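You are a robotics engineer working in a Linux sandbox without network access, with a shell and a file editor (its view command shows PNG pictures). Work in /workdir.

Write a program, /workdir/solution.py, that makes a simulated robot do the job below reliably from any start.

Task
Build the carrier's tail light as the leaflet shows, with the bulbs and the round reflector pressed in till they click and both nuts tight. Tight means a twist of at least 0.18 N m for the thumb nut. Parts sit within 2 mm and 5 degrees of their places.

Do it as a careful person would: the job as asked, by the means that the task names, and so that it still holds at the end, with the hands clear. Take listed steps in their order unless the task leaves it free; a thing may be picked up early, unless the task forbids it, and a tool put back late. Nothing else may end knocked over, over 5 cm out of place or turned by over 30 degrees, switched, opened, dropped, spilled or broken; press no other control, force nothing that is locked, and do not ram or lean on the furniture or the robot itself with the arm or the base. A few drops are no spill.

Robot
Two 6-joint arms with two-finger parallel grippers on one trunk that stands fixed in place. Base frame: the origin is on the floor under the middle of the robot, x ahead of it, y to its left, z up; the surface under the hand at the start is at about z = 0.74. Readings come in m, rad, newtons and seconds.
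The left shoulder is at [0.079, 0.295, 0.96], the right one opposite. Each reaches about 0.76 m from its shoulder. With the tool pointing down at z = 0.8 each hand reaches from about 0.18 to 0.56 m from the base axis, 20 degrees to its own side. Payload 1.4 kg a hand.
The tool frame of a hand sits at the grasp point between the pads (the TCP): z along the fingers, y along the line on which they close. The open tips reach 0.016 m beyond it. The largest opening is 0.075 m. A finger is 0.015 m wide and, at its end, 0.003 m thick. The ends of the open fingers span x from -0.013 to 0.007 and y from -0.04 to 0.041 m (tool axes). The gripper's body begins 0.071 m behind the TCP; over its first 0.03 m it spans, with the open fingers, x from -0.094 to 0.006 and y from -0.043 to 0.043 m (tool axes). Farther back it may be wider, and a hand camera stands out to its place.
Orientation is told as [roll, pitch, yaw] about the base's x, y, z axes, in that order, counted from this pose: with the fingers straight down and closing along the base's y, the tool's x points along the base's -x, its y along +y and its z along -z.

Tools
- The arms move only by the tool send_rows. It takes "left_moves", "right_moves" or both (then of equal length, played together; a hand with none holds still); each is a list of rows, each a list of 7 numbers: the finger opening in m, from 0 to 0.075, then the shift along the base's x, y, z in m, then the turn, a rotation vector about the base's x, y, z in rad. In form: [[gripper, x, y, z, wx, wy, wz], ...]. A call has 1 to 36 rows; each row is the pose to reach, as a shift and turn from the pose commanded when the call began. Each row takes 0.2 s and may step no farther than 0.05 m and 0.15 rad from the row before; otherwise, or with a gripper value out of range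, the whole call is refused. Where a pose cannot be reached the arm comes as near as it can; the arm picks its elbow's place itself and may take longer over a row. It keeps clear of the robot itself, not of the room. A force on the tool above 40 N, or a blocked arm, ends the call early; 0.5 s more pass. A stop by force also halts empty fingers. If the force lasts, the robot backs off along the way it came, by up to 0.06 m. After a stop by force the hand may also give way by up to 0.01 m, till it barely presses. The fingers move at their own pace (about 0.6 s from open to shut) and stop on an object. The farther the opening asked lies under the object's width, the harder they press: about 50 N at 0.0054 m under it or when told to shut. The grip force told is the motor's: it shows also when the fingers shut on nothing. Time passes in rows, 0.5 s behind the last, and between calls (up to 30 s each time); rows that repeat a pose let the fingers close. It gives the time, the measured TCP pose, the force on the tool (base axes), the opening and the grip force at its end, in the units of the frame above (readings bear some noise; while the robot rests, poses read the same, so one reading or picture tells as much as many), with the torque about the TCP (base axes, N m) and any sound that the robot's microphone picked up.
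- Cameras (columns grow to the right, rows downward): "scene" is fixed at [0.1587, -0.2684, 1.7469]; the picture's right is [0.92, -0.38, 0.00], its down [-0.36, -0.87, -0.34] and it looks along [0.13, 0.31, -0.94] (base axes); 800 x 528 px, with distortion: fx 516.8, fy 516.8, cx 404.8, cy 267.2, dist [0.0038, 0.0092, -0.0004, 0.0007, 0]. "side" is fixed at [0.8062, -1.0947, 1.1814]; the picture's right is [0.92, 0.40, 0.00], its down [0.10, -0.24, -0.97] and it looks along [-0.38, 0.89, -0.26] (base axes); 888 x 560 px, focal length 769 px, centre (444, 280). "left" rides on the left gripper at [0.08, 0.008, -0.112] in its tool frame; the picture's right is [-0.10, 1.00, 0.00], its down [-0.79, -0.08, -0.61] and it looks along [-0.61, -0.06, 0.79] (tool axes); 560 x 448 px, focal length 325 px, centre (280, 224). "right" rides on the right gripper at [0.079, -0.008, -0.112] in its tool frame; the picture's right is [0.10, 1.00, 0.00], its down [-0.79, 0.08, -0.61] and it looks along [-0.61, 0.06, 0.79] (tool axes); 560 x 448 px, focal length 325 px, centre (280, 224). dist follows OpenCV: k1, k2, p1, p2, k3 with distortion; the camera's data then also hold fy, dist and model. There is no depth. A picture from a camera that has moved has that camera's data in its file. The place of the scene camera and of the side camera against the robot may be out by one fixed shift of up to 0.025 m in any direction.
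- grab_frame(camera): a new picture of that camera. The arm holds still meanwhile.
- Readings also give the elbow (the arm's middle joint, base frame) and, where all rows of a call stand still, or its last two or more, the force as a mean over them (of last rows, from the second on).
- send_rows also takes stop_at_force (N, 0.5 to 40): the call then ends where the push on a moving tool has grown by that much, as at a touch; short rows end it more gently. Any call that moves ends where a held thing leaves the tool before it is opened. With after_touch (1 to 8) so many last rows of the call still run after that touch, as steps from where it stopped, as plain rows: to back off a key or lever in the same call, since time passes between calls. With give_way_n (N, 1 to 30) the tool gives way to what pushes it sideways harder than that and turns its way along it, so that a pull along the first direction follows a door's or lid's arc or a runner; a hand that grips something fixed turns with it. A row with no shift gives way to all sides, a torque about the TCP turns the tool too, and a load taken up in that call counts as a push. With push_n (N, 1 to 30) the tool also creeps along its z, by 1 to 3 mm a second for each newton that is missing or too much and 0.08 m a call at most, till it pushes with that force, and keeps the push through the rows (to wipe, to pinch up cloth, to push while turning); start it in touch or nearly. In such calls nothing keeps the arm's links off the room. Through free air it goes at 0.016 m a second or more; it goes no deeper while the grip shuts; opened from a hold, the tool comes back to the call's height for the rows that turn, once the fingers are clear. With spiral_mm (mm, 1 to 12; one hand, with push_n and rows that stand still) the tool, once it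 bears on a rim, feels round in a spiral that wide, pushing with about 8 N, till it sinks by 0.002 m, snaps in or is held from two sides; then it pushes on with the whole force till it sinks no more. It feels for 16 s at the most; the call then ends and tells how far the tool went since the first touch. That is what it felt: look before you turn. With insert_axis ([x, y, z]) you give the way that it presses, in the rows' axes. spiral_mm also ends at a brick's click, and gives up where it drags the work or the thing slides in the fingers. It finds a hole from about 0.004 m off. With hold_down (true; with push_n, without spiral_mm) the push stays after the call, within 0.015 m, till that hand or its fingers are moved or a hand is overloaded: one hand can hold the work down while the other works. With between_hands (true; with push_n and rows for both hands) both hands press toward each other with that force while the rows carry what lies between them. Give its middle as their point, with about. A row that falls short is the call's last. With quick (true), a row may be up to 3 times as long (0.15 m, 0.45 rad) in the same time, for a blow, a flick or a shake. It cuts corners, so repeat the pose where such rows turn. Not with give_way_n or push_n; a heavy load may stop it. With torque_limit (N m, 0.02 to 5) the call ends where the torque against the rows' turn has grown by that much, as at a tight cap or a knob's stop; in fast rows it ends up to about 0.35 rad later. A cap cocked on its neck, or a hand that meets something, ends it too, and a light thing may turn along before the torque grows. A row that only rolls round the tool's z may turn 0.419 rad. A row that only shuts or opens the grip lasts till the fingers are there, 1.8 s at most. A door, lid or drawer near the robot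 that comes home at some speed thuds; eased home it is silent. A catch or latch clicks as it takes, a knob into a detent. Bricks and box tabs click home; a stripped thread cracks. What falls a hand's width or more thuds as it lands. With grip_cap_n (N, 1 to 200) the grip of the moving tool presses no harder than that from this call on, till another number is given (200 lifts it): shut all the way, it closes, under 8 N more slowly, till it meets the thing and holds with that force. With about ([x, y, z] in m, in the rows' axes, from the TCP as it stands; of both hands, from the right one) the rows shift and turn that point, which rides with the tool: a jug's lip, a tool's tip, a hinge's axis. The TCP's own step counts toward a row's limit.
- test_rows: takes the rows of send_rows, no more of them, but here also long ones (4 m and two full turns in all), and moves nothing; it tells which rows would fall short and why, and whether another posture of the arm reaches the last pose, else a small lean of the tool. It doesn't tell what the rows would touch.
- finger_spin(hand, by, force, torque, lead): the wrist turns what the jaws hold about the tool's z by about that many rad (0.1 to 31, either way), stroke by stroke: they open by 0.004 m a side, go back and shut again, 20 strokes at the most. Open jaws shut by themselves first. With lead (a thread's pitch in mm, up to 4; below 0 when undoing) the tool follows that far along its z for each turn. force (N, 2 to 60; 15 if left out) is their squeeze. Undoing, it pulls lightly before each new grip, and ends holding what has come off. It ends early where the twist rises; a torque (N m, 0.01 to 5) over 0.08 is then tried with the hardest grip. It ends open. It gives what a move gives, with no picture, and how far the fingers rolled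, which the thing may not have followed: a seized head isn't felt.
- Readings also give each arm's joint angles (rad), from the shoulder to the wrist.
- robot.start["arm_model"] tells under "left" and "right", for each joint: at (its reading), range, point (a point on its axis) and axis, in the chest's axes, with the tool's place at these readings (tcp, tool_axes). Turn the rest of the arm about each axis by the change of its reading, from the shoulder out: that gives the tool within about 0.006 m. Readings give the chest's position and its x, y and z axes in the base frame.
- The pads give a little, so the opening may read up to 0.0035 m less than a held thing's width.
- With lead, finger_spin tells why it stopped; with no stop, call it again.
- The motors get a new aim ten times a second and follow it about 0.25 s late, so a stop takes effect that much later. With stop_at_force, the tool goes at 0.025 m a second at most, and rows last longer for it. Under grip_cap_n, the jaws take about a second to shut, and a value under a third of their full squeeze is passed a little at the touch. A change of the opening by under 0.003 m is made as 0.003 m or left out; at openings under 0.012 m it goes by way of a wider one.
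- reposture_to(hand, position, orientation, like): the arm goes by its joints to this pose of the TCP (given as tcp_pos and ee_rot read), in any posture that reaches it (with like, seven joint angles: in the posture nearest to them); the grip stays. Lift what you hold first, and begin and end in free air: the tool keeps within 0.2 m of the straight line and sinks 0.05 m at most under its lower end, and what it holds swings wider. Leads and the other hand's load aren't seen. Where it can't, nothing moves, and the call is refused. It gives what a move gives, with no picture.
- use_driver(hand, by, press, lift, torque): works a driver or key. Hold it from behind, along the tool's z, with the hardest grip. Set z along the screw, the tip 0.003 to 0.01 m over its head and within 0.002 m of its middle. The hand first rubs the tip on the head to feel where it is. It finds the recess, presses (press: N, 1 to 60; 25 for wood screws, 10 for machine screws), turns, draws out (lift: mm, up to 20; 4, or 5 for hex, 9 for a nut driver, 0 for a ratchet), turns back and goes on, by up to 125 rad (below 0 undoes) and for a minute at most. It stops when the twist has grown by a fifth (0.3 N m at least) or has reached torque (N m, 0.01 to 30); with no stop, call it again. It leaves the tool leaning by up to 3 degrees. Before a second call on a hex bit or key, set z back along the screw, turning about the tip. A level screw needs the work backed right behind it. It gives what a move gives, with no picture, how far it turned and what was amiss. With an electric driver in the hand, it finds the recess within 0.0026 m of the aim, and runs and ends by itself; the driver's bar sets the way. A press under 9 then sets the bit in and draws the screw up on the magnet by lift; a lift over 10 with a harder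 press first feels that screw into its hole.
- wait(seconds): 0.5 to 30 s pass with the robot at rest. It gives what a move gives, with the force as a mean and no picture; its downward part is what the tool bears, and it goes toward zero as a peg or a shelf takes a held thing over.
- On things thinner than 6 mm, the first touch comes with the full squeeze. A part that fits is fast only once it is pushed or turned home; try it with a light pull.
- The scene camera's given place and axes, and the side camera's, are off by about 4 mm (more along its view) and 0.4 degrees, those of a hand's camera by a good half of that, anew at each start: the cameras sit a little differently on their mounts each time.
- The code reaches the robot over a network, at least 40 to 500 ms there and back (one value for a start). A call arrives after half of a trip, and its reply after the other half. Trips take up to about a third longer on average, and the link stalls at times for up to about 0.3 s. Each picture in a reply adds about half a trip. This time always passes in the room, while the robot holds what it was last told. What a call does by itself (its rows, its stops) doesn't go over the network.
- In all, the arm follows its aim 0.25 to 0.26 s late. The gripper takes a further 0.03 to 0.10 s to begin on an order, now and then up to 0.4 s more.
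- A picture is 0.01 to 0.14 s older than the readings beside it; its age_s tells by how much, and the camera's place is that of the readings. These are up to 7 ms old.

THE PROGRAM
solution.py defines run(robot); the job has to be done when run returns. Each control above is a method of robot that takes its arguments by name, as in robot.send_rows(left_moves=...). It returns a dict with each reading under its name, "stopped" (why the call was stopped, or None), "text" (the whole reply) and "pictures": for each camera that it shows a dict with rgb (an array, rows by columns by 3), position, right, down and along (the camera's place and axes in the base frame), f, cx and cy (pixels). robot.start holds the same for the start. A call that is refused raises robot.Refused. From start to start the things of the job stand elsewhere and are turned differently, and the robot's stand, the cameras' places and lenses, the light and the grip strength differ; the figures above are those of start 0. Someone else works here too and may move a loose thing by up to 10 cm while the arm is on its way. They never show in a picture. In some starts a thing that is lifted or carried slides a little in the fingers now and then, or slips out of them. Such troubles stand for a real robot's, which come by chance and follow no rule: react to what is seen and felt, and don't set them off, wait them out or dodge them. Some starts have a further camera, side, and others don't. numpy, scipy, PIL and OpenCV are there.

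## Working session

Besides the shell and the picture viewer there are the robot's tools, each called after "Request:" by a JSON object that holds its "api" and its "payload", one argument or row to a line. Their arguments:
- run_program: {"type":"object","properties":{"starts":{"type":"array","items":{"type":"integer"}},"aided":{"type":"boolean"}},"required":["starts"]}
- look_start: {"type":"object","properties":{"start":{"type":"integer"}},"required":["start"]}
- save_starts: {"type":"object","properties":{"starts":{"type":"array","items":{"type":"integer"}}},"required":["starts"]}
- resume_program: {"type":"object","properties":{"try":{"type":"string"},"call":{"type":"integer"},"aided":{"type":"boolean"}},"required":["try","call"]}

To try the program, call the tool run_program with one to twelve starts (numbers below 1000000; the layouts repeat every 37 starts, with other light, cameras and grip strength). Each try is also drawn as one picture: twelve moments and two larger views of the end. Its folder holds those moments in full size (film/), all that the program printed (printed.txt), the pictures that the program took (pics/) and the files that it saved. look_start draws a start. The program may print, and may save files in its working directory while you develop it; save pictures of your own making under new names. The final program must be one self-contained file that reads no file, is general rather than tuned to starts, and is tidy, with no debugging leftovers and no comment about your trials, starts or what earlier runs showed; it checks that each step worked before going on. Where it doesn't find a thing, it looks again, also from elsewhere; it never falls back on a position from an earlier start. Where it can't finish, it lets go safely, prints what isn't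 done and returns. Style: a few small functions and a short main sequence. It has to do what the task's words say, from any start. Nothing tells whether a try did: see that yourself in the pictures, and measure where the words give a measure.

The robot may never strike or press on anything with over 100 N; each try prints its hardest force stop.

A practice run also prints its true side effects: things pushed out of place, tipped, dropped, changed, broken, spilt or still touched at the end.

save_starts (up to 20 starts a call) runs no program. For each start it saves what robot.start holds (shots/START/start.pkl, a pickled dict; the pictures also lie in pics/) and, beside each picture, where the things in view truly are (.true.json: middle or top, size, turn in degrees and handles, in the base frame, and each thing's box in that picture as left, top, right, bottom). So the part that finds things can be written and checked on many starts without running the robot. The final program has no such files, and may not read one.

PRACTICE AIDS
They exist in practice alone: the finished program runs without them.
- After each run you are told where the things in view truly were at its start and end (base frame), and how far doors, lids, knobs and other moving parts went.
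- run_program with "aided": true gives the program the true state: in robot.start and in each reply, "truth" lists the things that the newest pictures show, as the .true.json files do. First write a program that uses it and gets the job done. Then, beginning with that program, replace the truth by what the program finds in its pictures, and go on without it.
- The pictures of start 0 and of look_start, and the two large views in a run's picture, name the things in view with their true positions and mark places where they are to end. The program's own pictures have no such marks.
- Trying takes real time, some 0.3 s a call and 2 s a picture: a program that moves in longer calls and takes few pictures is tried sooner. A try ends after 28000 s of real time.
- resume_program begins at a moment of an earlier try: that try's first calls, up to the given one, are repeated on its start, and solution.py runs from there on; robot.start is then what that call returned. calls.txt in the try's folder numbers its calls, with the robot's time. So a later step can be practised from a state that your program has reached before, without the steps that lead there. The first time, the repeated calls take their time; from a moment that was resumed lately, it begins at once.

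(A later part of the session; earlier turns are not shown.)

```bash
cd /workdir; cat src/i_job.py dev/log.py dev/x.py dev/e2.py; cat sm.sh tt.sh show.py dv.py build.py
```

```text
from h_skills import *


# ------------------------------------------------------------------ the job

def leaflet_steps():
    """The seats that each step of the leaflet fills."""
    def seats(kind, colours, z, ys=SOCKETS, x=0):
        return [Part(kind, shift([x, y, z]), colour, seated=True) for y, colour in zip(ys, colours)]

    return [seats('cup', ['chrome'] * 5, 0.769), seats('bulb', ['white'] * 5, 0.769),
            seats('lens', ['orange', 'red', 'red', 'white', 'red'], 0.763), seats('bezel', [''], 0.766, [0]),
            seats('nut', ['brass'] * 2, 0.775, STUDS), seats('reflector', ['red'], 0.756, [0], TAB_X)]


def seats_for(part, seats):
    return [seat for seat in seats if (seat.kind, seat.colour) == (part.kind, part.colour)]


def sits_in(part, seat):
    """Whether the part is in the seat, though it may not be pressed or screwed home yet."""
    misses = part.marks[:, None] - seat.marks
    return (norm(misses[..., :2]).min(1).max() < 3 * MM and angle(part.axis, Z) < 8 * DEG
            and misses[..., 2].max() < (ENTRIES[part.kind][2] + 3.5) * MM)


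def next_part(bench, seats):
    """The part to go on with: one that has just reached a seat, or else the easiest to take."""
    def loose():
        return [part for part in bench.parts if not part.seated and seats_for(part, seats)]

    def effort(part):
        if any(norm(part.middle - seat.middle) < 0.015 for seat in seats):
            return -1
        return min(picking(bench, part)[0].min(), 10) + 3 * (1 - part.axis[2]) + 4 * part.mishaps

    if not loose():
        bench.find_missing()
    if not loose():
        raise Trouble(f'no {seats[0].kind} is to be found')
    return min(loose(), key=effort)


def move_on(bench, part, seats):
    """Brings the part to a seat or nearer to one; where others hem it in, one of those is moved first."""
    way = plan(bench, part, seats_for(part, seats))
    others = [other for other in bench.parts if other is not part and not other.seated and other.kind != 'bezel']
    for other in sorted(others, key=lambda other: norm(other.middle - part.middle))[:3]:
        if way.cost > 14 and norm(other.middle - part.middle) < 0.12 and bench.examine(other):
            way, part = min((way, part), (plan(bench, other, []), other), key=lambda option: option[0].cost)
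    if np.isinf(way.cost):
        raise Trouble(f'the {part.kind} is out of reach')
    take(bench, part, way)
    (insert if way.goal.seated else set_down)(bench, way.goal)


def advance(bench, part, seats):
    """Looks how the part lies and does what it needs next."""
    if not bench.examine(part):
        bench.parts.remove(part)
        return bench.find_missing(part.middle)
    seat = next((seat for seat in seats_for(part, seats) if sits_in(part, seat)), None)
    if not seat:
        return move_on(bench, part, seats)
    if part.kind == 'nut':
        screw_down(bench, part, seat)
    elif part.kind in ('bulb', 'reflector'):
        press_home(bench, part)
    part.pose, part.seated = seat.pose, True
    seats.remove(seat)


def free_hand(bench):
    """After a mishap: puts down what the hand still holds, or looks for what it has lost, and lifts it clear."""
    arm, lost = bench.arm, None
    if bench.held and arm.grip(0) < bench.width / 2:
        lost, bench.held = bench.holding(), None
    elif not bench.held and not arm.opening and arm.read('grip_width') > 5 * MM:
        arm.grip(arm.read('grip_width') + 2 * GAP)
    if bench.clearance(arm.tool()[None], bench.balls(arm))[0] < 12 * MM:
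        arm.slide(HOVER * Z, 0.3)
    if bench.held:
        in_hand(bench, 2, 3)
        put_aside(bench)
    if lost:
        bench.find_missing(lost.middle)


def fill(bench, seats):
    """Does one step of the leaflet, and strikes each seat off the list when it is done."""
    mishaps, upset = 0, False
    for _ in range(14 * len(seats) + 6):
        part = None
        try:
            if upset:
                free_hand(bench)
            part, upset = next_part(bench, seats), False
            advance(bench, part, seats)
        except (Trouble, bench.robot.Refused) as trouble:
            print(f'trying again: {trouble}')
            mishaps, upset = mishaps + 1, True
            bench.snags = [*bench.snags, bench.arm.tool()][-4:] if part and part.mishaps else []
            for item in filter(None, (part, bench.held)):
                item.mishaps += 1
        if not seats or mishaps > 12:
            break
    bench.snags = []


def withdraw(bench):
    """Leaves nothing in the hands, and the hands clear of the work."""
    try:
        free_hand(bench)
    except (Trouble, bench.robot.Refused):
        if bench.held:
            touch_down(bench, bench.holding().marks * [1, 1, 0] + BOARD * Z)
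            let_go(bench)
    bench.use(None)


def run(robot):
    bench, steps = Bench(robot), leaflet_steps()
    try:
        bench.start()
        bench.find_missing()
        for seats in steps:
            fill(bench, seats)
            if seats:
                break
        withdraw(bench)
    except (Trouble, robot.Refused) as trouble:
        print(f'stopping: {trouble}')
    undone = [seat.kind for seats in steps for seat in seats]
    print('not done: ' + ', '.join(undone) if undone else 'the tail light is built')
import os, pickle, re, time, traceback, sys
np.set_printoptions(precision=1, suppress=True, linewidth=200)
os.makedirs('views', exist_ok=True); os.makedirs('ck', exist_ok=True)
TRACE = open('trace.txt', 'w', buffering=1)
CALLS = [0]; TRUTH = [None]; ORIGIN = [None]; LAGS = open('lags.txt', 'w', buffering=1)
def tr(*a): print(*a, file=TRACE)
def mm(v): return '[' + ' '.join('%.1f' % (1e3 * x) for x in v) + ']'
def ps(p): return '%s%s ax(%.1f %.1f)' % (p.kind, mm(p.pose[:3, 3]), *np.arcsin(p.axis[:2]) / DEG)
class Counted:
    def __init__(s, robot): s.r, s.start, s.Refused, s.bench = robot, robot.start, robot.Refused, None
    def __getattr__(s, name):
        def call(**kw):
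            reply = getattr(s.r, name)(**kw); CALLS[0] += 1
            if reply.get('truth'): TRUTH[0] = reply['truth']
            if name != 'grab_frame' and 'clock' in reply:
                h = kw.get('hand') or ('left' if 'left_moves' in kw else 'right' if 'right_moves' in kw else s.bench.arm.name if s.bench and s.bench.arm else 'right')
                rows = kw.get(h + '_moves', [])
                opts = {k: (v if isinstance(v, (str, bool)) else np.round(v, 2).tolist()) for k, v in kw.items() if not k.endswith('_moves')}
                extra = [l for l in reply['text'].split('\n') if not re.match(r'(clock|left_|right_|chest|truth|\w+ joints allow)', l)]
                tr(' #%d %.0fs %s %s n%d %s %s tcp%s F%s T%.2f w%.1f/%.0f' % (CALLS[0], reply['clock'], name[:6], h[0], len(rows), mm(rows[-1][1:4]) if rows else '', opts or '', mm(reply[h + '_tcp_pos']), np.array(reply[h + '_contact_force']), reply[h + '_ft_torque'][2], 1e3 * reply[h + '_grip_width'], reply[h + '_gripper_force']), re.sub(r'the force on the tool changed by as much as was asked; the commanded pose now lies[^|]*', 'TOUCH ', ' | '.join(extra))[:400])
            return reply
        return call
_look = Arm.look
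def look_logged(self, solids, held=None):
    prior = self.tool() @ self.camera()
    v = _look(self, solids, held)
    v.number = CALLS[0]
    pickle.dump(dict(png=cv2.imencode('.jpg', v.rgb, [1, 97])[1], open=cv2.imencode('.png', v.open)[1], f=v.f, centre=v.centre, pose=v.pose, tool=v.tool, located=v.located, arm=self.name, q=self.q, errors=self.errors, width=float(self.read('grip_width')), held=held and (held.kind, held.pose), prior=prior, clock=self.reply['clock'], truth=TRUTH[0], solids=solids,
        parts=[(p.kind, p.pose, p.colour, p.seated) for p in self.robot.bench.parts]), open('views/%d.pkl' % v.number, 'wb'))
    tr(' #%d look %s' % (v.number, self.name[0]), 'ok' if v.located else 'UNLOCATED', 'tool', mm(v.tool[:3, 3]), 'corr', mm((v.tool - prior @ inverse(self.camera()))[:3, 3]), 'n', len(getattr(v, 'found', ())), '%.2f' % np.mean(getattr(v, 'found', 0)))
    return v
Arm.look = look_logged
class Keep(pickle.Pickler):
    def persistent_id(s, o): return 'robot' if isinstance(o, Counted) else None
def checkpoint(bench, label='', **extra):
    Keep(open('ck/%d.pkl' % CALLS[0], 'wb')).dump((CALLS[0], plain(bench), dict(extra, origin=ORIGIN[0]))); tr('CHECKPOINT', CALLS[0], label, 'cpu %.0f' % time.process_time())
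def plain(b):
    P = lambda p: p and (p.kind, p.pose, p.colour, p.seated, p.mishaps)
    arms = [{k: v for k, v in vars(a).items() if k != 'robot'} for a in b.arms]
    for a in arms: a['reply'] = {k: v for k, v in a['reply'].items() if k != 'pictures'}
    return dict(arms=arms, arm=b.arm and b.arms.index(b.arm), held=P(b.held), parts=[P(p) for p in b.parts], room=b.room, width=b.width)
def open_bench(robot, resume=None):
    robot = Counted(robot)
    if not resume:
        ORIGIN[0] = next((np.array(t['centre']) * [1, 1, 0] - [.097, 0, 0] for t in robot.start.get('truth', []) if t['name'] == 'lens bezel'), np.zeros(3))
        robot.bench = Bench(robot); return robot.bench
    CALLS[0], d, extra = pickle.load(open(resume, 'rb'))
    b = robot.bench = Bench.__new__(Bench); b.robot = robot; b.arms = []
    for a in d['arms']:
        arm = Arm.__new__(Arm); vars(arm).update(a, robot=robot); b.arms.append(arm); arm.sounds = []; arm.aim = a.get('aim', a['q'] + a.get('lag', 0))
    b.arm = None if d['arm'] is None else b.arms[d['arm']]
    b.held = d['held'] and Part(*d['held']); b.parts = [Part(*p) for p in d['parts']]; b.room = d['room']; b.width = d.get('width'); b.snags = []; b.extra = extra; ORIGIN[0] = extra.get('origin', np.array([.373, .02, 0]))
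    return b
def true_near(b, point, kind=''):
    o = ORIGIN[0]
    T = [dict(t, at=np.array(t['centre']) - o) for t in TRUTH[0] or []]
    return ['%s%s t%d z%s' % (t['name'].split()[-1], mm(t['at']), t['tilt'], t['foot_top_z']) for t in T if norm(t['at'] - point) < .035 and t['name'].endswith(kind)]
_send = Arm.send
def send_logged(self, path, **o):
    q0, a0 = self.q, self.aim; r = _send(self, path, **o)
    print(CALLS[0], self.side, len(path), sys._getframe(1).f_code.co_name, sys._getframe(2).f_code.co_name, *np.r_[q0, a0, self.aim, self.q].round(5), file=LAGS); return r
Arm.send = send_logged
import builtins
def print(*a, **k):
    builtins.print(*a, **k)
    if 'file' not in k: tr('PRINT', *a)
def after(b, part):
    v = b.look(); q = fit_part(part, [v], doubt_of(1, 2), b.solids(part)); tr('   after', ps(q), 'belief %.2f' % belief(q, [v], b.solids(part))[0], true_near(b, part.middle, part.kind))
_in_hand = in_hand
def in_hand(b, *a):
    old = b.held.middle; v, kept, slid = _in_hand(b, *a); w = b.held.at(v.tool @ b.held.pose)
    tr('   in hand', ps(b.held), 'moved', mm(b.held.middle - old), 'kept %.2f slid %.2f %.1f%s' % (kept[0], slid[0], 1e3 * norm(slid[1].middle - kept[1].middle), ' SLID' if slid[0] > kept[0] + .12 else ''), 'mid', mm(w.middle), 'tilt %.0f' % (angle(w.axis, Z) / DEG), true_near(b, w.middle, w.kind)); return v
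_approach = Arm.approach
def approach_logged(self, p, t):
    r = _approach(self, p, t); tr('   approached', mm(t[0]), 'miss', *map(mm, carry(self.tool(), p) - t)); return r
Arm.approach = approach_logged
_touch_down = touch_down
def touch_down(b, t):
    before = b.holding().marks - t; r = _touch_down(b, t); tr('   touched down from', *map(mm, before), 'miss', *map(mm, b.holding().marks - t), 'BLOCKED' if r > 3 * MM else ''); return r
_plan = plan
def plan(b, p, s):
    w = _plan(b, p, s); tr('PLAN', ps(p), p.colour, '->', ps(w.goal), w.arm.name, 'cost %.1f lean %.0f width %.0f' % (w.cost, np.arctan2(w.hold[0, 2], -w.hold[2, 2]) / DEG, 1e3 * w.width), 'tool z', w.tool[:3, 2].round(2).tolist()); return w
_identify = identify; LAST = [None]
def identify(*a, **k):
    LAST[0] = _identify(*a, **k); return LAST[0]
_examine = Bench.examine
def examine_logged(b, part):
    old = part.middle; r = _examine(b, part); s, p = LAST[0]
    tr('   examined' if r else '   EXAMINE FAILED', p.kind, p.colour, mm(p.middle), 'tilt %.0f' % (angle(p.axis, Z) / DEG), 'belief %.2f' % s, 'moved %.1f' % (1e3 * norm(p.middle - old)), true_near(b, old, part.kind)); return r
Bench.examine = examine_logged
_belief = belief
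def belief(*a, **k):
    r = _belief(*a, **k)
    if sys._getframe(1).f_code.co_name == 'take': tr('   hover belief %s %.2f' % (a[0].kind, r[0]), mm(a[0].middle))
    return r
_find_missing = Bench.find_missing
def find_missing_logged(b, near=None):
    old = list(b.parts); tr('FIND', near is not None and mm(near)); _find_missing(b, near)
    tr('FOUND', *['%s%s' % (p.kind, mm(p.middle)) for p in b.parts if p not in old][:3], 'missing', [s for s in KIT if b.missing(*s)])
Bench.find_missing = find_missing_logged
_next_part = next_part
def next_part(b, seats):
    checkpoint(b, seats[0].kind + str(len(seats))); return _next_part(b, seats)
_tighten = tighten
def tighten(*a):
    r = _tighten(*a); tr('   TWIST %.2f' % r); return r
_init = Bench.__init__
def init_logged(b, robot):
    _init(b, robot); robot.bench = b
Bench.__init__ = init_logged
_run = run
def run(robot):
    robot = Counted(robot)
    ORIGIN[0] = next((np.array(t['centre']) * [1, 1, 0] - [.097, 0, 0] for t in robot.start.get('truth', []) if t['name'] == 'lens bezel'), np.zeros(3))
    t = time.time(); _run(robot); tr('END calls', CALLS[0], 'cpu %.0f real %.0f' % (time.process_time(), time.time() - t))
def resume(robot, path, kinds=None):
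    b = open_bench(robot, path); steps = leaflet_steps()
    for seats in steps:
        seats[:] = [s for s in seats if not any(p.seated and p.kind == s.kind and norm(p.middle - s.middle) < .01 for p in b.parts)]
        if seats and (not kinds or seats[0].kind in kinds): fill(b, seats)
        if seats: break
    withdraw(b); tr('END', [s.kind for seats in steps for s in seats])
def run(robot):
    b = open_bench(robot, '/workdir/runs/021_start0/ck/1021.pkl')
    next(p for p in b.parts if p.kind == 'bezel').pose = shift([0, 0, .766])
    for y in STUDS[::-1]:
        seat = Part('nut', shift([0, y, .781]), 'brass', True)
        part = near(b, 'nut', 90, -232); fetch(b, part, seat)
        part = insert(b, seat); after(b, part); part.pose, part.seated = shift([0, y, .775]), True
        tr('TWIST', screw_down(b, part)); after(b, part); checkpoint(b, 'nut')
    seat = Part('reflector', shift([TAB_X, 0, .7565]), 'red', True)
    part = near(b, 'reflector', 0, 0); fetch(b, part, seat); b.arm.sounds = []; checkpoint(b, 'reflector held')
    part = insert(b, seat); after(b, part); part.pose, part.seated = seat.pose, True
    tr('CLICK', press_home(b, part)); after(b, part)
#!/bin/bash
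# sm.sh NNN: the notable events of each try of a batch
for d in /workdir/runs/$1_*; do echo "== $(basename $d) $(grep '^END' $d/trace.txt)"; grep -n 'PRINT\|FAILED\|BLOCKED\|SLID\|^FIND \[\|missing \[(\|heard: [^s]\|stopped\|out of reach' $d/trace.txt | grep -v 'nut tightened' | cut -c1-${2:-170} | head -${3:-14}; done
#!/bin/bash
# tt.sh RUN [width]: trace without the plain calls
grep -v '^ #[0-9]* [0-9]*s \(send_r\|wait\).*/[-0-9]* $' /workdir/runs/$1/trace.txt | grep -v ' look . ok' | cut -c1-${2:-200}
"""show.py RUN [-r] [-hHALF_MM] [-nPX] [-cCOLS] N... : zoom round the TCP (or whole with -h0), models overlaid unless -r"""
from dv import *
a=sys.argv[2:]; o={x[1]:x[2:] for x in a if x[0]=='-'}; half=float(o.get('h',50))*MM; n=int(o.get('n',330)); ims=[]
for k in [x for x in a if x[0]!='-']:
    v=view(sys.argv[1],k); P=[] if 'r' in o else [p for p in [v.held] if p]+v.parts
    c=np.array(eval(o['p']))*MM if 'p' in o else carry(v.tool,float(o.get('z',20))*MM*Z)[0]
    if half: ims.append(close(v,c,half,P,n,k,'r' not in o))
    else:
        im=v.rgb.copy()
        for p in P: dots(im,v.pixels(p.lines(v.eye)[0]))
        if 'r' not in o: dots(im,v.pixels(fixture_lines(v,v.solids)[0]),(255,0,255))
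        cv2.putText(im,k,(2,14),0,.45,(0,255,255)); ims.append(im)
save('/workdir/tmp/show.png',sheet(ims,min(len(ims),int(o.get('c',4 if half else 2)))))
"""offline helpers for logs written by dev/log.py"""
import sys,glob,pickle,time; sys.path[:0]=['/workdir/src']
from util import save,truth,load
from util import grid as sheet
import importlib,os
for f in sorted(glob.glob('/workdir/src/[a-z]_*.py')): globals().update(vars(importlib.import_module(os.path.basename(f)[:-3])))
__name__='dv'
np.set_printoptions(precision=1,suppress=True,linewidth=200)
def unpack(d):
    v=View(dict(rgb=cv2.imdecode(d['png'],1),f=d['f'],cx=d['centre'][0]+.5,cy=d['centre'][1]+.5),d['pose']); v.open=cv2.imdecode(d['open'],0); v.d=d; v.tool=d['tool']; v.located=d['located']; return v
def log(run): return pickle.load(open(f'/workdir/runs/{run}/log.pkl','rb'))
def dots(im,uv,c=(0,255,0),r=1.):
    for u in uv:
        if abs(u).max()<1e4: cv2.circle(im,tuple((u*8).round().astype(int)),int(8*r),c,-1,cv2.LINE_AA,3)
    return im
def close(v,c,half,parts=(),n=240,label='',fix=False):
    m=v.pixels(c); sc=n/(2*half*v.f/norm(v.eye-c)); A=np.array([[sc,0,n/2-sc*m[0]],[0,sc,n/2-sc*m[1]]]); im=cv2.warpAffine(v.rgb,A,(n,n),flags=cv2.INTER_CUBIC)
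    if fix: dots(im,v.pixels(fixture_lines(v,FIXTURE_SOLIDS)[0])@A[:,:2].T+A[:,2],(255,0,255),1.2)
    for p,col in zip(parts,[(0,255,0),(0,200,255),(255,255,0)]*9): dots(im,v.pixels(p.lines(v.eye)[0])@A[:,:2].T+A[:,2],col,1.2)
    cv2.putText(im,str(label),(2,14),0,.45,(0,255,255)); return im
RUNS={0:'006_start0',**{s:f'007_start{s}' for s in (1,6,13,19,20,26,27,29,33,34,36)}}
def survey_views(s):
    D=log(RUNS[s])['views']; bad={19:(5,6,7),6:(15,)}.get(s,())
    return [unpack(d) for k,d in enumerate(D) if d['located'] and k not in (0,9)+bad]
def true_parts(s):
    T=truth(s%37); o=np.array([t['centre'] for t in T if t['name']=='lens bezel'][0])*[1,1,0]-[.097,0,0]
    return [dict(t,kind=t['name'].split()[-1],at=np.array(t['centre'])-o) for t in T]
def mosaic(V,z=.757,res=.001):
    xs=np.arange(.33,-.27,-res); ys=np.arange(.45,-.45,-res)
    P=np.stack(np.meshgrid(xs,ys,[z],indexing='ij'),-1)[:,:,0]
    best=np.full(P.shape[:2],-9.); M=np.zeros(P.shape,np.uint8)
    for v in V:
        uv=v.pixels(P).astype(np.float32); ok=v.sample(v.open,uv)>0
        sc=np.where(ok,unit(v.eye-P)[...,2],-9); im=cv2.remap(v.rgb,uv,None,cv2.INTER_LINEAR)
        M[sc>best]=im[sc>best]; best=np.maximum(best,sc)
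    return M
def close_cases(starts=(37,38,50,56,66,71,73)):
    for s in starts:
        L=log(f'008_start{s}'); T=true_parts(s); P=[Part(*p) for p in L['parts']]
        for kind,colour,mid,nums in L['pairs']:
            V=[unpack(L['views'][k]) for k in nums]
            if len(V)<2: continue
            t=min([t for t in T if t['kind']==kind] or [None],key=lambda t:t and norm(t['at']-mid))
            colour=colour or {'cup':'chrome','bulb':'white'}[kind]
            yield s,kind,colour,mid,V,np.array([*FIXTURE_SOLIDS,*[p.solid() for p in P if norm(p.middle-mid)>.001]]),t
def rundir(r): return sorted(glob.glob(f'/workdir/runs/{int(r):03d}_*'))[0] if str(r).isdigit() else sorted(glob.glob(f'/workdir/runs/*{r}'))[-1]
def view(r,n):
    v=unpack(pickle.load(open(f'{rundir(r)}/views/{n}.pkl','rb'))); v.parts=[Part(*p) for p in v.d['parts']]; v.held=v.d['held'] and Part(v.d['held'][0],v.tool@v.d['held'][1]); v.solids=v.d['solids']; return v
"""build.py [extra.py ...]: joins src/*.py (and extras, for practice runs) into solution.py"""
import sys,glob,re
files=sorted(glob.glob('/workdir/src/[a-z]_*.py'))+sys.argv[1:]
out=[re.sub(r'^from [a-z]_\w+ import \*\n+','',open(f).read(),flags=re.M).rstrip('\n') for f in files]
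open('/workdir/solution.py','w').write('\n\n\n'.join(out)+'\n')
```

```bash
cd /workdir; for s in 2 3 4 5; do grep '^END' runs/026_start$s/trace.txt; done; ./tt.sh 026_start3 190 | head -120
```

```text
END calls 1182 cpu 103 real 1573
END calls 2641 cpu 137 real 5868
END calls 1620 cpu 135 real 2316
END calls 394 cpu 40 real 578
FIND False
 #13 look l UNLOCATED tool [25.6 363.4 953.4] corr [0.0 0.0 0.0] n 103 0.58
   examined bulb white [-175.3 -267.3 759.3] tilt 90 belief 0.56 moved 0.7 ['bulb[-175.0 -267.0 758.0] t90 z[0.749, 0.768]']
   EXAMINE FAILED bulb white [-185.8 -7.4 748.4] tilt 89 belief 0.29 moved 8.6 []
   examined bulb white [-119.0 -8.9 758.6] tilt 89 belief 0.50 moved 1.5 ['bulb[-119.0 -8.0 758.0] t90 z[0.749, 0.768]']
   examined bulb white [56.4 -268.3 758.4] tilt 90 belief 0.51 moved 1.1 ['bulb[56.0 -268.0 758.0] t90 z[0.749, 0.768]']
   examined cup chrome [-61.7 341.7 754.0] tilt 20 belief 0.43 moved 2.3 ['cup[-62.0 343.0 756.0] t22 z[0.736, 0.776]']
FOUND lens[-151.8 302.0 772.1] lens[-124.7 102.1 772.6] lens[-134.0 -180.1 772.9] missing []
CHECKPOINT 62 cup5 cpu 21
 #64 look l UNLOCATED tool [16.4 318.0 823.8] corr [0.0 0.0 0.0] n 12 0.64
   examined cup chrome [18.1 301.8 759.5] tilt 1 belief 0.53 moved 0.2 ['cup[18.0 302.0 760.0] t0 z[0.749, 0.771]']
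PLAN cup[18.0 301.7 748.5] ax(0.6 0.5) chrome -> cup[0.0 112.0 769.0] ax(0.0 0.0) left cost 0.1 lean -5 width 37 tool z [0.08, -0.01, -1.0]
   hover belief cup 0.42 [18.3 301.8 759.5]
   approached [17.8 301.9 762.4] miss [-0.1 0.1 -1.9]
   in hand cup[5.1 0.1 18.4] ax(-5.3 -0.8) moved [4.4 -0.1 -6.5] kept 0.22 slid 0.35 7.9 SLID mid [14.6 300.9 797.8] tilt 1 ['cup[19.0 301.0 792.0] t0 z[0.781, 0.803]']
   in hand cup[6.1 0.3 19.1] ax(-7.8 -0.9) moved [0.5 0.3 0.8] kept 0.32 slid 0.32 7.2 mid [-0.7 114.0 804.2] tilt 3 ['cup[4.0 112.0 798.0] t1 z[0.787, 0.809]']
   in hand cup[6.6 0.4 19.1] ax(-8.8 -0.9) moved [0.3 0.1 0.0] kept 0.33 slid 0.45 4.3 mid [-1.0 113.5 803.9] tilt 1 ['cup[4.0 111.0 798.0] t3 z[0.786, 0.81]']
   approached [0.0 112.0 785.4] miss [0.5 0.1 0.3]
   in hand cup[6.5 0.8 19.1] ax(-8.9 -0.8) moved [-0.1 0.4 -0.0] kept 0.24 slid 0.36 4.8 mid [0.5 111.7 797.7] tilt 1 ['cup[5.0 109.0 792.0] t1 z[0.781, 0.804]']
   touched down from [-0.1 0.0 17.1] miss [6.4 -3.8 7.7] BLOCKED
   approached [0.0 112.0 785.4] miss [0.2 -0.1 3.5]
   in hand cup[10.9 0.9 15.3] ax(-31.2 -1.1) moved [0.3 -0.0 -2.3] kept 0.02 slid 0.32 2.3 SLID mid [0.2 112.8 802.7] tilt 23 ['cup[2.0 111.0 797.0] t34 z[0.778, 0.817]']
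   touched down from [-2.7 1.2 23.0] miss [15.5 -6.0 7.2] BLOCKED
   approached [0.0 112.0 785.4] miss [-0.3 0.1 0.3]
   in hand cup[2.4 0.7 14.7] ax(-14.4 -1.2) moved [-5.5 -0.2 -1.8] kept 0.10 slid 0.23 6.0 SLID mid [8.4 108.8 799.3] tilt 5 ['cup[4.0 111.0 801.0] t114 z[0.775, 0.827]']
   touched down from [1.5 -0.3 18.6] miss [1.6 -0.5 16.9] BLOCKED
   approached [0.0 112.0 785.4] miss [-0.3 0.1 1.7]
   in hand cup[2.4 0.8 14.7] ax(-14.3 -1.1) moved [0.0 0.1 0.0] kept 0.19 slid 0.22 9.1 mid [1.0 111.8 798.1] tilt 6 ['cup[-4.0 114.0 800.0] t116 z[0.774, 0.826]']
   touched down from [-0.7 -0.0 18.2] miss [-0.6 -0.0 16.8] BLOCKED
   approached [0.0 112.0 785.4] miss [-0.2 -0.1 1.5]
   in hand cup[2.4 1.2 14.9] ax(6.0 -1.0) moved [3.8 0.4 -0.1] kept 0.15 slid 0.29 3.9 SLID mid [-2.4 112.8 797.6] tilt 15 ['cup[-4.0 113.0 800.0] t115 z[0.774, 0.826]']
   touched down from [0.4 1.1 18.0] miss [0.2 0.6 16.5] BLOCKED
   approached [0.0 112.0 785.4] miss [-0.1 -0.2 1.4]
   in hand cup[2.4 1.3 14.9] ax(6.0 -0.9) moved [0.0 0.2 -0.0] kept 0.26 slid 0.31 1.4 mid [-2.7 112.5 797.8] tilt 15 ['cup[-4.0 113.0 800.0] t115 z[0.774, 0.826]']
   touched down from [-0.1 -0.7 18.1] miss [0.1 -0.9 15.7] BLOCKED
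PRINT trying again: the cup does not go into its seat
   in hand cup[1.8 1.2 16.5] ax(6.1 -0.9) moved [-0.6 -0.1 1.6] kept 0.20 slid 0.26 4.6 mid [-3.4 113.0 823.9] tilt 15 ['cup[-5.0 113.0 829.0] t115 z[0.802, 0.855]']
   in hand cup[1.6 1.4 16.6] ax(6.7 -1.0) moved [-0.1 0.2 0.1] kept 0.24 slid 0.36 8.0 mid [-80.8 149.8 776.8] tilt 16 ['cup[-83.0 151.0 782.0] t115 z[0.755, 0.809]']
   approached [-77.3 149.0 756.7] miss [-0.3 0.3 -1.4]
   touched down from [-0.3 0.3 2.6] miss [-0.6 -0.8 1.9] 
CHECKPOINT 197 cup5 cpu 25
   examined cup chrome [-28.9 240.1 760.2] tilt 0 belief 0.53 moved 0.6 ['cup[-29.0 240.0 760.0] t0 z[0.749, 0.771]']
PLAN cup[-28.9 240.1 749.2] ax(-0.1 -0.0) chrome -> cup[0.0 112.0 769.0] ax(0.0 0.0) left cost 0.1 lean -5 width 37 tool z [0.09, -0.02, -1.0]
   hover belief cup 0.35 [-28.9 240.1 760.1]
   approached [-29.5 240.2 763.1] miss [0.2 0.0 0.8]
   in hand cup[0.1 -0.5 24.6] ax(-5.3 0.4) moved [0.2 -0.4 0.5] kept 0.37 slid 0.37 10.2 mid [-27.2 239.1 793.6] tilt 0 ['cup[-27.0 239.0 794.0] t0 z[0.783, 0.805]']
   in hand cup[-0.1 -0.5 24.4] ax(-5.2 0.2) moved [-0.2 -0.0 -0.2] kept 0.29 slid 0.35 3.8 mid [1.6 110.4 807.0] tilt 1 ['cup[1.0 110.0 807.0] t0 z[0.796, 0.818]']
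   approached [0.0 112.0 785.4] miss [0.2 -0.4 4.8]
   in hand cup[-0.0 -0.7 24.4] ax(-5.4 0.2) moved [0.0 -0.2 0.0] kept 0.35 slid 0.35 0.8 mid [0.1 111.0 801.8] tilt 1 ['cup[0.0 111.0 802.0] t1 z[0.791, 0.813]']
   touched down from [-0.4 -0.3 24.4] miss [-0.3 -0.2 -1.1] 
CHECKPOINT 241 cup5 cpu 27
   examined cup chrome [0.1 111.7 779.7] tilt 1 belief 0.56 moved 1.0 ['cup[0.0 111.0 780.0] t0 z[0.769, 0.791]']
CHECKPOINT 246 cup4 cpu 27
   examined cup chrome [85.6 277.4 760.2] tilt 0 belief 0.43 moved 0.9 ['cup[86.0 277.0 760.0] t0 z[0.749, 0.771]']
PLAN cup[85.6 277.4 749.2] ax(0.2 -0.2) chrome -> cup[0.0 56.0 769.0] ax(0.0 0.0) left cost 0.2 lean 5 width 37 tool z [0.03, -0.08, -1.0]
   hover belief cup 0.56 [86.2 276.9 760.1]
   approached [86.7 275.6 763.2] miss [0.5 0.1 0.6]
   in hand cup[-3.3 -0.5 24.8] ax(5.2 0.1) moved [-0.2 -0.5 -0.3] kept 0.45 slid 0.44 6.2 mid [88.7 278.2 792.2] tilt 0 ['cup[89.0 277.0 794.0] t0 z[0.783, 0.805]']
   in hand cup[-3.0 -0.6 24.6] ax(4.9 0.2) moved [0.3 -0.0 -0.2] kept 0.45 slid 0.37 3.3 mid [1.3 54.8 807.9] tilt 1 ['cup[1.0 54.0 808.0] t1 z[0.796, 0.819]']
   approached [0.0 56.0 785.4] miss [2.5 0.3 -0.3]
   in hand cup[-3.0 -0.5 24.5] ax(4.8 0.2) moved [-0.0 0.1 -0.0] kept 0.46 slid 0.49 1.6 mid [3.2 55.1 796.9] tilt 1 ['cup[3.0 54.0 797.0] t1 z[0.785, 0.808]']
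   touched down from [-0.1 -0.3 16.1] miss [0.4 -0.2 -0.1] 
CHECKPOINT 290 cup4 cpu 29
   examined cup chrome [0.1 55.8 780.0] tilt 1 belief 0.56 moved 0.3 ['cup[0.0 56.0 780.0] t0 z[0.769, 0.791]']
CHECKPOINT 296 cup3 cpu 30
   examined cup chrome [150.0 243.7 755.8] tilt 22 belief 0.47 moved 0.7 ['cup[150.0 244.0 756.0] t21 z[0.739, 0.772]']
PLAN cup[146.0 243.5 745.6] ax(21.7 1.0) chrome -> cup[0.0 -56.0 769.0] ax(0.0 0.0) left cost 2.4 lean -50 width 37 tool z [0.47, -0.05, -0.88]
   hover belief cup 0.29 [149.8 244.3 755.9]
   approached [153.8 244.2 758.4] miss [0.0 -0.2 1.1]
   in hand cup[12.0 -0.2 18.9] ax(-49.7 0.0) moved [0.1 -0.1 0.6] kept 0.32 slid 0.38 4.3 mid [151.1 244.1 787.3] tilt 21 ['cup[151.0 244.0 788.0] t21 z[0.771, 0.805]']
   in hand cup[12.3 -0.4 19.1] ax(-49.2 0.0) moved [0.3 -0.2 0.1] kept 0.42 slid 0.41 1.3 mid [-2.3 -53.7 802.2] tilt 0 ['cup[-2.0 -55.0 802.0] t0 z[0.791, 0.814]']
   approached [0.0 -56.0 785.4] miss [-0.1 0.0 -2.0]
   in hand cup[12.4 -0.3 19.2] ax(-49.0 -0.0) moved [0.1 0.1 0.0] kept 0.37 slid 0.41 6.6 mid [-0.1 -56.2 794.3] tilt 2 ['cup[0.0 -57.0 794.0] t1 z[0.783, 0.806]']
   touched down from [0.1 0.1 14.4] miss [2.7 -1.4 2.0] 
CHECKPOINT 322 cup3 cpu 31
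   examined cup chrome [0.0 -56.6 781.3] tilt 2 belief 0.47 moved 2.3 ['cup[0.0 -57.0 780.0] t0 z[0.769, 0.791]']
CHECKPOINT 327 cup2 cpu 31
   examined cup chrome [-62.0 343.1 755.1] tilt 22 belief 0.39 moved 1.8 ['cup[-62.0 343.0 756.0] t22 z[0.736, 0.775]']
PLAN cup[-62.0 338.9 744.9] ax(-0.0 22.5) chrome -> cup[0.0 0.0 769.0] ax(0.0 0.0) left cost 0.2 lean 5 width 37 tool z [-0.04, -0.45, -0.89]
   hover belief cup 0.46 [-62.2 343.4 755.1]
   approached [-62.9 343.4 758.4] miss [-0.3 -0.3 -0.3]
   in hand cup[-2.7 -0.1 24.8] ax(5.2 0.2) moved [-0.8 -0.1 -0.8] kept 0.48 slid 0.47 2.4 mid [-61.6 344.4 786.2] tilt 22 ['cup[-62.0 344.0 786.0] t22 z[0.766, 0.806]']
   in hand cup[-2.6 -0.3 24.6] ax(4.9 0.1) moved [0.1 -0.2 -0.3] kept 0.48 slid 0.47 1.5 mid [-2.1 0.2 804.8] tilt 1 ['cup[-2.0 0.0 804.0] t1 z[0.793, 0.815]']
   approached [0.0 0.0 785.4] miss [0.2 -0.2 -0.7]
   in hand cup[-2.6 -0.3 24.6] ax(4.9 0.0) moved [0.0 0.1 -0.0] kept 0.43 slid 0.49 8.1 mid [0.5 -0.2 796.5] tilt 0 ['cup[0.0 -1.0 796.0] t0 z[0.785, 0.807]']
   touched down from [0.4 -0.3 16.2] miss [0.8 0.2 4.3] BLOCKED
   approached [0.0 0.0 785.4] miss [0.5 -0.2 1.1]
   in hand cup[-2.6 -0.3 24.5] ax(4.8 -0.0) moved [0.0 -0.0 -0.0] kept 0.46 slid 0.52 8.1 mid [0.4 0.1 797.6] tilt 0 ['cup[0.0 -1.0 797.0] t0 z[0.786, 0.808]']
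   touched down from [0.4 -0.1 17.5] miss [0.5 -0.6 4.4] BLOCKED
   approached [0.0 0.0 785.4] miss [-0.4 -0.1 0.4]
   in hand cup[-2.6 -0.3 24.5] ax(4.9 -0.0) moved [-0.0 -0.1 -0.0] kept 0.42 slid 0.49 7.7 mid [-0.2 -0.2 796.9] tilt 1 ['cup[0.0 -1.0 796.0] t1 z[0.785, 0.807]']
   touched down from [1.2 0.1 17.6] miss [0.9 -0.1 2.0] 
CHECKPOINT 374 cup2 cpu 33
   examined cup chrome [0.4 -0.0 780.6] tilt 0 belief 0.52 moved 1.5 ['cup[0.0 0.0 780.0] t0 z[0.769, 0.791]']
CHECKPOINT 379 cup1 cpu 34
   examined cup chrome [-86.7 162.6 766.8] tilt 72 belief 0.34 moved 14.6 ['cup[-87.0 162.0 766.0] t76 z[0.738, 0.794]']
PLAN cup[-91.9 171.6 763.4] ax(28.3 -55.5) chrome -> cup[-154.8 49.1 762.6] ax(-28.4 -55.5) left cost 2.2 lean -70 width 37 tool z [-0.15, -0.04, -0.99]
   hover belief cup 0.17 [-86.6 162.8 766.8]
   approached [-84.1 157.4 764.7] miss [0.3 -0.0 1.4]
   in hand cup[15.5 -0.5 13.6] ax(-70.8 1.0) moved [-0.5 -0.3 0.1] kept 0.29 slid 0.22 5.3 mid [-84.7 162.2 798.1] tilt 72 ['cup[-85.0 162.0 797.0] t76 z[0.769, 0.825]']
   in hand cup[15.7 -0.6 14.0] ax(-71.9 1.1) moved [0.1 -0.1 0.6] kept 0.32 slid 0.39 2.8 mid [-160.7 43.7 777.8] tilt 73 ['cup[-161.0 43.0 778.0] t76 z[0.751, 0.804]']
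   approached [-154.8 49.1 766.6] miss [-0.1 -0.5 -0.5]
   touched down from [-0.1 -0.5 3.5] miss [0.5 -1.1 1.0] 
CHECKPOINT 409 cup1 cpu 37
   examined cup chrome [-157.7 37.8 766.1] tilt 74 belief 0.31 moved 2.2 ['cup[-157.0 37.0 766.0] t76 z[0.738, 0.794]']
PLAN cup[-152.1 46.8 763.1] ax(-30.6 -54.6) chrome -> cup[0.0 -112.0 769.0] ax(0.0 0.0) right cost 1.0 lean 25 width 37 tool z [0.4, 0.64, -0.66]
 #417 look r UNLOCATED tool [-165.9 23.1 797.6] corr [0.0 0.0 0.0] n 241 0.29
   hover belief cup 0.64 [-158.3 36.5 766.2]
   approached [-160.6 32.6 764.5] miss [0.3 -0.2 1.0]
 #429 look r UNLOCATED tool [-164.1 26.2 805.1] corr [0.0 0.0 0.0] n 207 0.36
   in hand cup[-9.5 0.1 24.4] ax(24.3 -0.3) moved [-0.4 0.0 -0.7] kept 0.36 slid 0.41 0.9 mid [-156.5 38.2 799.4] tilt 74 ['cup[-156.0 40.0 799.0] t77 z[0.771, 0.827]']
   in hand cup[-10.5 -0.2 24.5] ax(25.3 -0.4) moved [-0.8 -0.3 0.1] kept 0.68 slid 0.43 6.1 mid [-2.9 -113.0 801.9] tilt 1 ['cup[-2.0 -114.0 800.0] t4 z[0.788, 0.813]']
   approached [0.0 -112.0 785.4] miss [-0.2 0.0 -2.2]
   in hand cup[-10.5 -0.1 24.5] ax(25.3 -0.4) moved [-0.0 0.0 0.0] kept 0.63 slid 0.70 2.0 mid [-0.4 -111.7 794.3] tilt 1 ['cup[0.0 -112.0 792.0] t4 z[0.779, 0.805]']
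   touched down from [-0.2 0.2 14.3] miss [-0.6 1.4 2.4] 
CHECKPOINT 446 cup1 cpu 39
   examined cup chrome [0.1 -111.2 782.5] tilt 1 belief 0.39 moved 1.0 ['cup[0.0 -112.0 780.0] t0 z[0.769, 0.791]']
CHECKPOINT 451 bulb5 cpu 40
   examined bulb white [27.1 -310.0 768.1] tilt 1 belief 0.76 moved 0.2 ['bulb[27.0 -310.0 767.0] t0 z[0.749, 0.785]']
PLAN bulb[27.2 -310.1 750.1] ax(-0.4 0.4) white -> bulb[0.0 -112.0 769.0] ax(0.0 0.0) right cost 1.1 lean 0 width 19 tool z [0.01, -0.01, -1.0]
```

```bash
cd /workdir; ./tt.sh 026_start3 175 | sed -n '121,215p'
```

```text
   hover belief bulb 0.71 [26.9 -309.9 768.2]
   approached [26.1 -309.2 778.2] miss [-0.2 -0.4 0.6]
   in hand bulb[-0.7 0.9 38.9] ax(-1.6 -1.1) moved [0.3 0.4 -0.1] kept 0.31 slid 0.28 10.7 mid [28.7 -310.4 798.9] tilt 1 ['bulb[29.0 -311.0 798.0] t3 z[0.779, 0.817]']
   in hand bulb[-0.4 1.4 38.8] ax(-1.6 -1.6) moved [0.3 0.4 -0.1] kept 0.39 slid 0.38 4.7 mid [-2.3 -110.6 820.9] tilt 0 ['bulb[-2.0 -111.0 820.0] t3 z[0.801, 0.839]']
   approached [0.0 -112.0 785.4] miss [-0.6 -0.7 -0.2]
   in hand bulb[7.3 2.0 32.4] ax(-11.7 -1.9) moved [4.6 0.5 -6.0] kept 0.13 slid 0.33 7.6 SLID mid [-3.0 -108.5 809.2] tilt 9 ['bulb[-1.0 -114.0 802.0] t3 z[0.783, 0.82]']
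   touched down from [-2.8 -0.6 19.3] miss [-1.9 0.1 16.9] BLOCKED
   approached [0.0 -112.0 785.4] miss [0.2 0.2 1.7]
   in hand bulb[7.7 1.1 32.7] ax(-11.7 -1.5) moved [0.4 -0.7 0.3] kept 0.11 slid 0.19 8.1 mid [0.0 -113.0 805.3] tilt 7 ['bulb[3.0 -118.0 799.0] t4 z[0.78, 0.818]']
   touched down from [-0.3 0.2 17.1] miss [-0.4 0.8 16.4] BLOCKED
   approached [0.0 -112.0 785.4] miss [-0.5 0.1 1.4]
   in hand bulb[15.2 0.5 23.3] ax(-10.3 -1.5) moved [7.9 -0.6 -9.5] kept 0.13 slid 0.32 12.4 SLID mid [-4.6 -105.6 813.8] tilt 5 ['bulb[3.0 -118.0 799.0] t4 z[0.78, 0.818]']
   touched down from [-2.2 4.4 24.0] miss [-3.9 6.3 23.3] BLOCKED
   approached [0.0 -112.0 785.4] miss [8.1 -16.1 -0.8]
   in hand bulb[20.4 0.6 20.0] ax(-2.1 -1.4) moved [7.7 0.1 -3.6] kept -0.01 slid 0.22 8.6 SLID mid [1.9 -118.0 802.1] tilt 23 ['bulb[17.0 -139.0 793.0] t20 z[0.772, 0.815]']
   touched down from [-0.9 0.2 19.9] miss [1.1 -0.5 18.5] BLOCKED
   approached [0.0 -112.0 785.4] miss [-0.3 -1.2 5.9]
   in hand bulb[32.1 1.2 19.2] ax(-18.2 -1.7) moved [6.7 0.5 0.1] kept 0.08 slid 0.29 6.7 SLID mid [-6.5 -104.6 805.8] tilt 1 ['bulb[11.0 -130.0 796.0] t11 z[0.776, 0.817]']
   touched down from [-0.0 0.7 13.3] miss [1.7 0.6 10.8] BLOCKED
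   approached [0.0 -112.0 785.4] miss [-0.4 -0.4 3.4]
   in hand bulb[41.1 1.1 14.4] ax(-44.7 -2.0) moved [2.0 -0.2 -0.5] kept 0.16 slid 0.36 2.1 SLID mid [-2.3 -110.0 806.4] tilt 23 ['bulb[17.0 -137.0 799.0] t13 z[0.779, 0.82]']
   touched down from [-0.1 -1.1 21.4] miss [2.1 -2.7 5.3] BLOCKED
PRINT trying again: the bulb does not go into its seat
   in hand bulb[40.9 1.2 15.4] ax(-43.0 -2.1) moved [0.1 0.1 0.6] kept 0.04 slid 0.10 5.8 mid [4.1 -119.9 831.8] tilt 18 ['bulb[24.0 -147.0 827.0] t16 z[0.806, 0.848]']
   in hand bulb[38.8 1.3 -5.3] ax(-59.2 -2.3) moved [-5.3 0.1 -16.8] kept -0.05 slid 0.14 17.3 SLID mid [-72.5 55.1 800.2] tilt 20 []
 #635 look r UNLOCATED tool [-45.4 69.8 802.1] corr [0.0 0.0 0.0] n 171 0.39
   in hand bulb[38.8 1.4 -5.0] ax(-58.3 -2.5) moved [0.1 0.0 0.1] kept 0.14 slid 0.15 2.3 mid [-70.6 69.4 790.9] tilt 3 []
 #637 look r UNLOCATED tool [-47.0 64.5 791.5] corr [0.0 0.0 0.0] n 162 0.12
   in hand bulb[38.4 1.3 -4.9] ax(-58.0 -2.7) moved [-0.3 -0.1 -0.0] kept 0.13 slid 0.18 15.5 mid [-72.4 63.9 781.4] tilt 5 []
   approached [-71.6 60.0 753.5] miss [-0.1 0.6 2.0]
   touched down from [-0.1 0.6 6.0] miss [0.3 1.2 4.7] BLOCKED
CHECKPOINT 676 bulb5 cpu 44
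   examined bulb white [-117.6 -9.2 758.7] tilt 90 belief 0.62 moved 1.5 ['bulb[-117.0 -9.0 759.0] t90 z[0.747, 0.77]']
PLAN bulb[-110.3 7.2 758.7] ax(-23.8 -66.2) white -> bulb[-70.5 -203.1 750.1] ax(1.7 9.8) right cost 5.1 lean 60 width 19 tool z [0.2, 0.46, -0.87]
   hover belief bulb 0.55 [-117.5 -9.5 758.7]
   approached [-121.8 -19.2 758.6] miss [-0.4 -0.3 -0.6]
   in hand bulb[-25.5 -0.1 25.8] ax(60.3 0.1) moved [-0.1 0.0 -0.1] kept 0.58 slid 0.57 1.2 mid [-116.5 -10.2 790.4] tilt 90 ['bulb[-116.0 -10.0 790.0] t90 z[0.778, 0.802]']
   in hand bulb[-25.7 -0.0 25.5] ax(61.0 -0.1) moved [-0.1 -0.0 -0.1] kept 0.53 slid 0.53 1.1 mid [-71.9 -200.5 779.9] tilt 11 ['bulb[-71.0 -201.0 778.0] t10 z[0.759, 0.798]']
   approached [-70.5 -203.1 754.1] miss [-0.0 0.3 0.5]
   touched down from [-0.0 0.3 4.5] miss [-0.9 0.7 2.8] 
CHECKPOINT 710 bulb5 cpu 48
   examined bulb white [-71.7 -202.5 767.9] tilt 1 belief 0.64 moved 4.3 ['bulb[-71.0 -203.0 767.0] t0 z[0.749, 0.785]']
PLAN bulb[-71.7 -202.8 749.9] ax(-0.0 0.8) white -> bulb[0.0 -112.0 769.0] ax(0.0 0.0) right cost 1.1 lean 0 width 19 tool z [0.0, -0.01, -1.0]
   hover belief bulb 0.60 [-71.8 -202.6 767.9]
   approached [-72.7 -202.8 777.9] miss [-0.5 0.1 -1.8]
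   in hand bulb[0.1 -0.1 37.2] ax(-1.6 0.1) moved [0.1 -0.1 -0.2] kept 0.31 slid 0.34 1.6 mid [-69.6 -201.8 801.5] tilt 1 ['bulb[-69.0 -202.0 800.0] t1 z[0.782, 0.818]']
   in hand bulb[0.3 -0.1 37.5] ax(-2.0 0.2) moved [0.0 0.0 0.3] kept 0.33 slid 0.35 3.9 mid [1.8 -113.1 822.9] tilt 0 ['bulb[2.0 -114.0 822.0] t2 z[0.804, 0.841]']
   approached [0.0 -112.0 785.4] miss [0.0 -0.1 -1.7]
   in hand bulb[0.2 -0.0 37.4] ax(-2.1 0.2) moved [-0.1 0.1 -0.1] kept 0.28 slid 0.36 6.2 mid [-0.3 -112.7 801.2] tilt 1 ['bulb[0.0 -113.0 801.0] t1 z[0.783, 0.819]']
   touched down from [-0.1 -0.2 13.7] miss [0.4 0.3 0.3] 
CHECKPOINT 750 bulb5 cpu 49
   EXAMINE FAILED bulb white [0.5 -111.8 788.3] tilt 1 belief 0.00 moved 0.0 ['bulb[1.0 -113.0 788.0] t0 z[0.77, 0.806]']
FIND [0.5 -111.8 788.3]
 #757 look r UNLOCATED tool [56.6 -159.5 916.7] corr [0.0 0.0 0.0] n 134 0.60
   EXAMINE FAILED bulb white [-58.1 0.0 765.9] tilt 0 belief 0.32 moved 18.7 []
   EXAMINE FAILED bulb white [-52.1 5.2 757.2] tilt 89 belief 0.24 moved 0.9 []
   EXAMINE FAILED bulb white [-30.8 -257.5 754.6] tilt 87 belief 0.08 moved 12.6 []
   EXAMINE FAILED bulb white [-51.7 -17.2 759.9] tilt 92 belief 0.26 moved 2.9 []
   EXAMINE FAILED bulb white [13.0 -121.9 758.4] tilt 91 belief 0.26 moved 10.8 []
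   EXAMINE FAILED bulb white [30.6 -216.0 753.0] tilt 87 belief 0.20 moved 3.9 []
   EXAMINE FAILED bulb white [-183.4 37.3 748.8] tilt 91 belief 0.33 moved 1.6 []
   EXAMINE FAILED bulb white [-186.6 -3.1 748.5] tilt 94 belief 0.26 moved 12.5 []
   EXAMINE FAILED bulb white [-50.8 41.3 758.6] tilt 87 belief 0.29 moved 0.4 ['bulb[-48.0 41.0 758.0] t90 z[0.746, 0.77]']
   EXAMINE FAILED bulb white [-22.8 -298.5 755.3] tilt 84 belief 0.13 moved 16.7 []
   examined bulb white [-58.0 -2.7 767.2] tilt 0 belief 0.51 moved 19.1 ['bulb[-48.0 41.0 758.0] t90 z[0.746, 0.77]']
FOUND bulb[-58.0 -2.7 767.2] missing []
CHECKPOINT 845 bulb5 cpu 57
   examined bulb white [-58.0 0.3 766.7] tilt 1 belief 0.37 moved 3.0 []
PLAN bulb[-57.8 0.2 748.7] ax(-0.5 0.4) white -> bulb[0.0 112.0 769.0] ax(0.0 0.0) left cost 1.1 lean 0 width 19 tool z [0.01, -0.01, -1.0]
   hover belief bulb 0.38 [-58.9 -0.5 766.7]
   approached [-59.9 -0.8 776.7] miss [-0.2 0.3 -0.3]
PRINT trying again: the fingers missed the bulb
CHECKPOINT 874 bulb5 cpu 58
 #877 look r UNLOCATED tool [-191.5 -272.1 820.0] corr [0.0 0.0 0.0] n 5 0.64
   examined bulb white [-172.7 -268.1 757.9] tilt 89 belief 0.53 moved 3.0 ['bulb[-173.0 -268.0 759.0] t90 z[0.747, 0.77]']
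PLAN bulb[-169.0 -250.5 757.6] ax(-11.9 -78.1) white -> bulb[-160.0 20.0 749.0] ax(0.0 0.0) right cost 3.5 lean -50 width 19 tool z [0.13, 0.62, -0.78]
   hover belief bulb 0.64 [-173.5 -267.8 757.9]
   approached [-175.4 -276.6 759.1] miss [-0.1 -0.1 -0.2]
   in hand bulb[19.8 -0.5 30.3] ax(-49.3 0.6) moved [0.1 -0.2 0.1] kept 0.48 slid 0.50 2.9 mid [-172.7 -267.5 788.4] tilt 88 ['bulb[-172.0 -268.0 789.0] t90 z[0.777, 0.8]']
 #896 look r UNLOCATED tool [-165.5 9.5 795.4] corr [0.0 0.0 0.0] n 178 0.57
   in hand bulb[19.8 -0.6 30.0] ax(-48.9 0.6) moved [0.1 -0.1 -0.4] kept 0.55 slid 0.55 0.6 mid [-160.6 17.7 778.7] tilt 0 ['bulb[-160.0 18.0 779.0] t2 z[0.761, 0.797]']
   approached [-160.0 20.0 753.0] miss [0.1 0.2 -1.5]
   touched down from [0.1 0.2 2.5] miss [1.0 1.3 -0.4] 
CHECKPOINT 908 bulb5 cpu 61
   examined bulb white [-159.0 20.8 767.5] tilt 1 belief 0.56 moved 0.9 ['bulb[-159.0 21.0 767.0] t0 z[0.749, 0.785]']
PLAN bulb[-158.9 21.2 749.5] ax(-0.1 -1.3) white -> bulb[0.0 112.0 769.0] ax(0.0 0.0) left cost 1.0 lean 0 width 19 tool z [0.0, 0.02, -1.0]
   hover belief bulb 0.46 [-159.2 21.1 767.5]
   approached [-159.8 21.7 777.5] miss [0.4 -0.2 0.8]
   in hand bulb[-1.6 -0.3 42.3] ax(-0.5 0.1) moved [-0.8 -0.3 -0.7] kept 0.27 slid 0.30 9.0 mid [-158.2 19.8 796.1] tilt 2 ['bulb[-158.0 19.0 796.0] t2 z[0.778, 0.814]']
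   in hand bulb[-1.9 -0.1 42.3] ax(0.3 -0.1) moved [-0.0 0.2 0.1] kept 0.21 slid 0.24 11.4 mid [-3.0 115.5 818.6] tilt 0 ['bulb[-2.0 115.0 819.0] t1 z[0.801, 0.837]']
   approached [0.0 112.0 785.4] miss [0.0 0.2 4.6]
 #964 look l UNLOCATED tool [-0.6 114.6 832.3] corr [0.0 0.0 0.0] n 147 0.59
   in hand bulb[-1.8 -0.2 42.4] ax(0.2 -0.3) moved [0.1 -0.2 0.0] kept 0.28 slid 0.28 6.3 mid [-0.2 112.5 808.0] tilt 1 ['bulb[0.0 112.0 808.0] t2 z[0.79, 0.827]']
   touched down from [-0.1 0.3 20.0] miss [0.9 -0.4 -0.2] 
CHECKPOINT 967 bulb5 cpu 63
```

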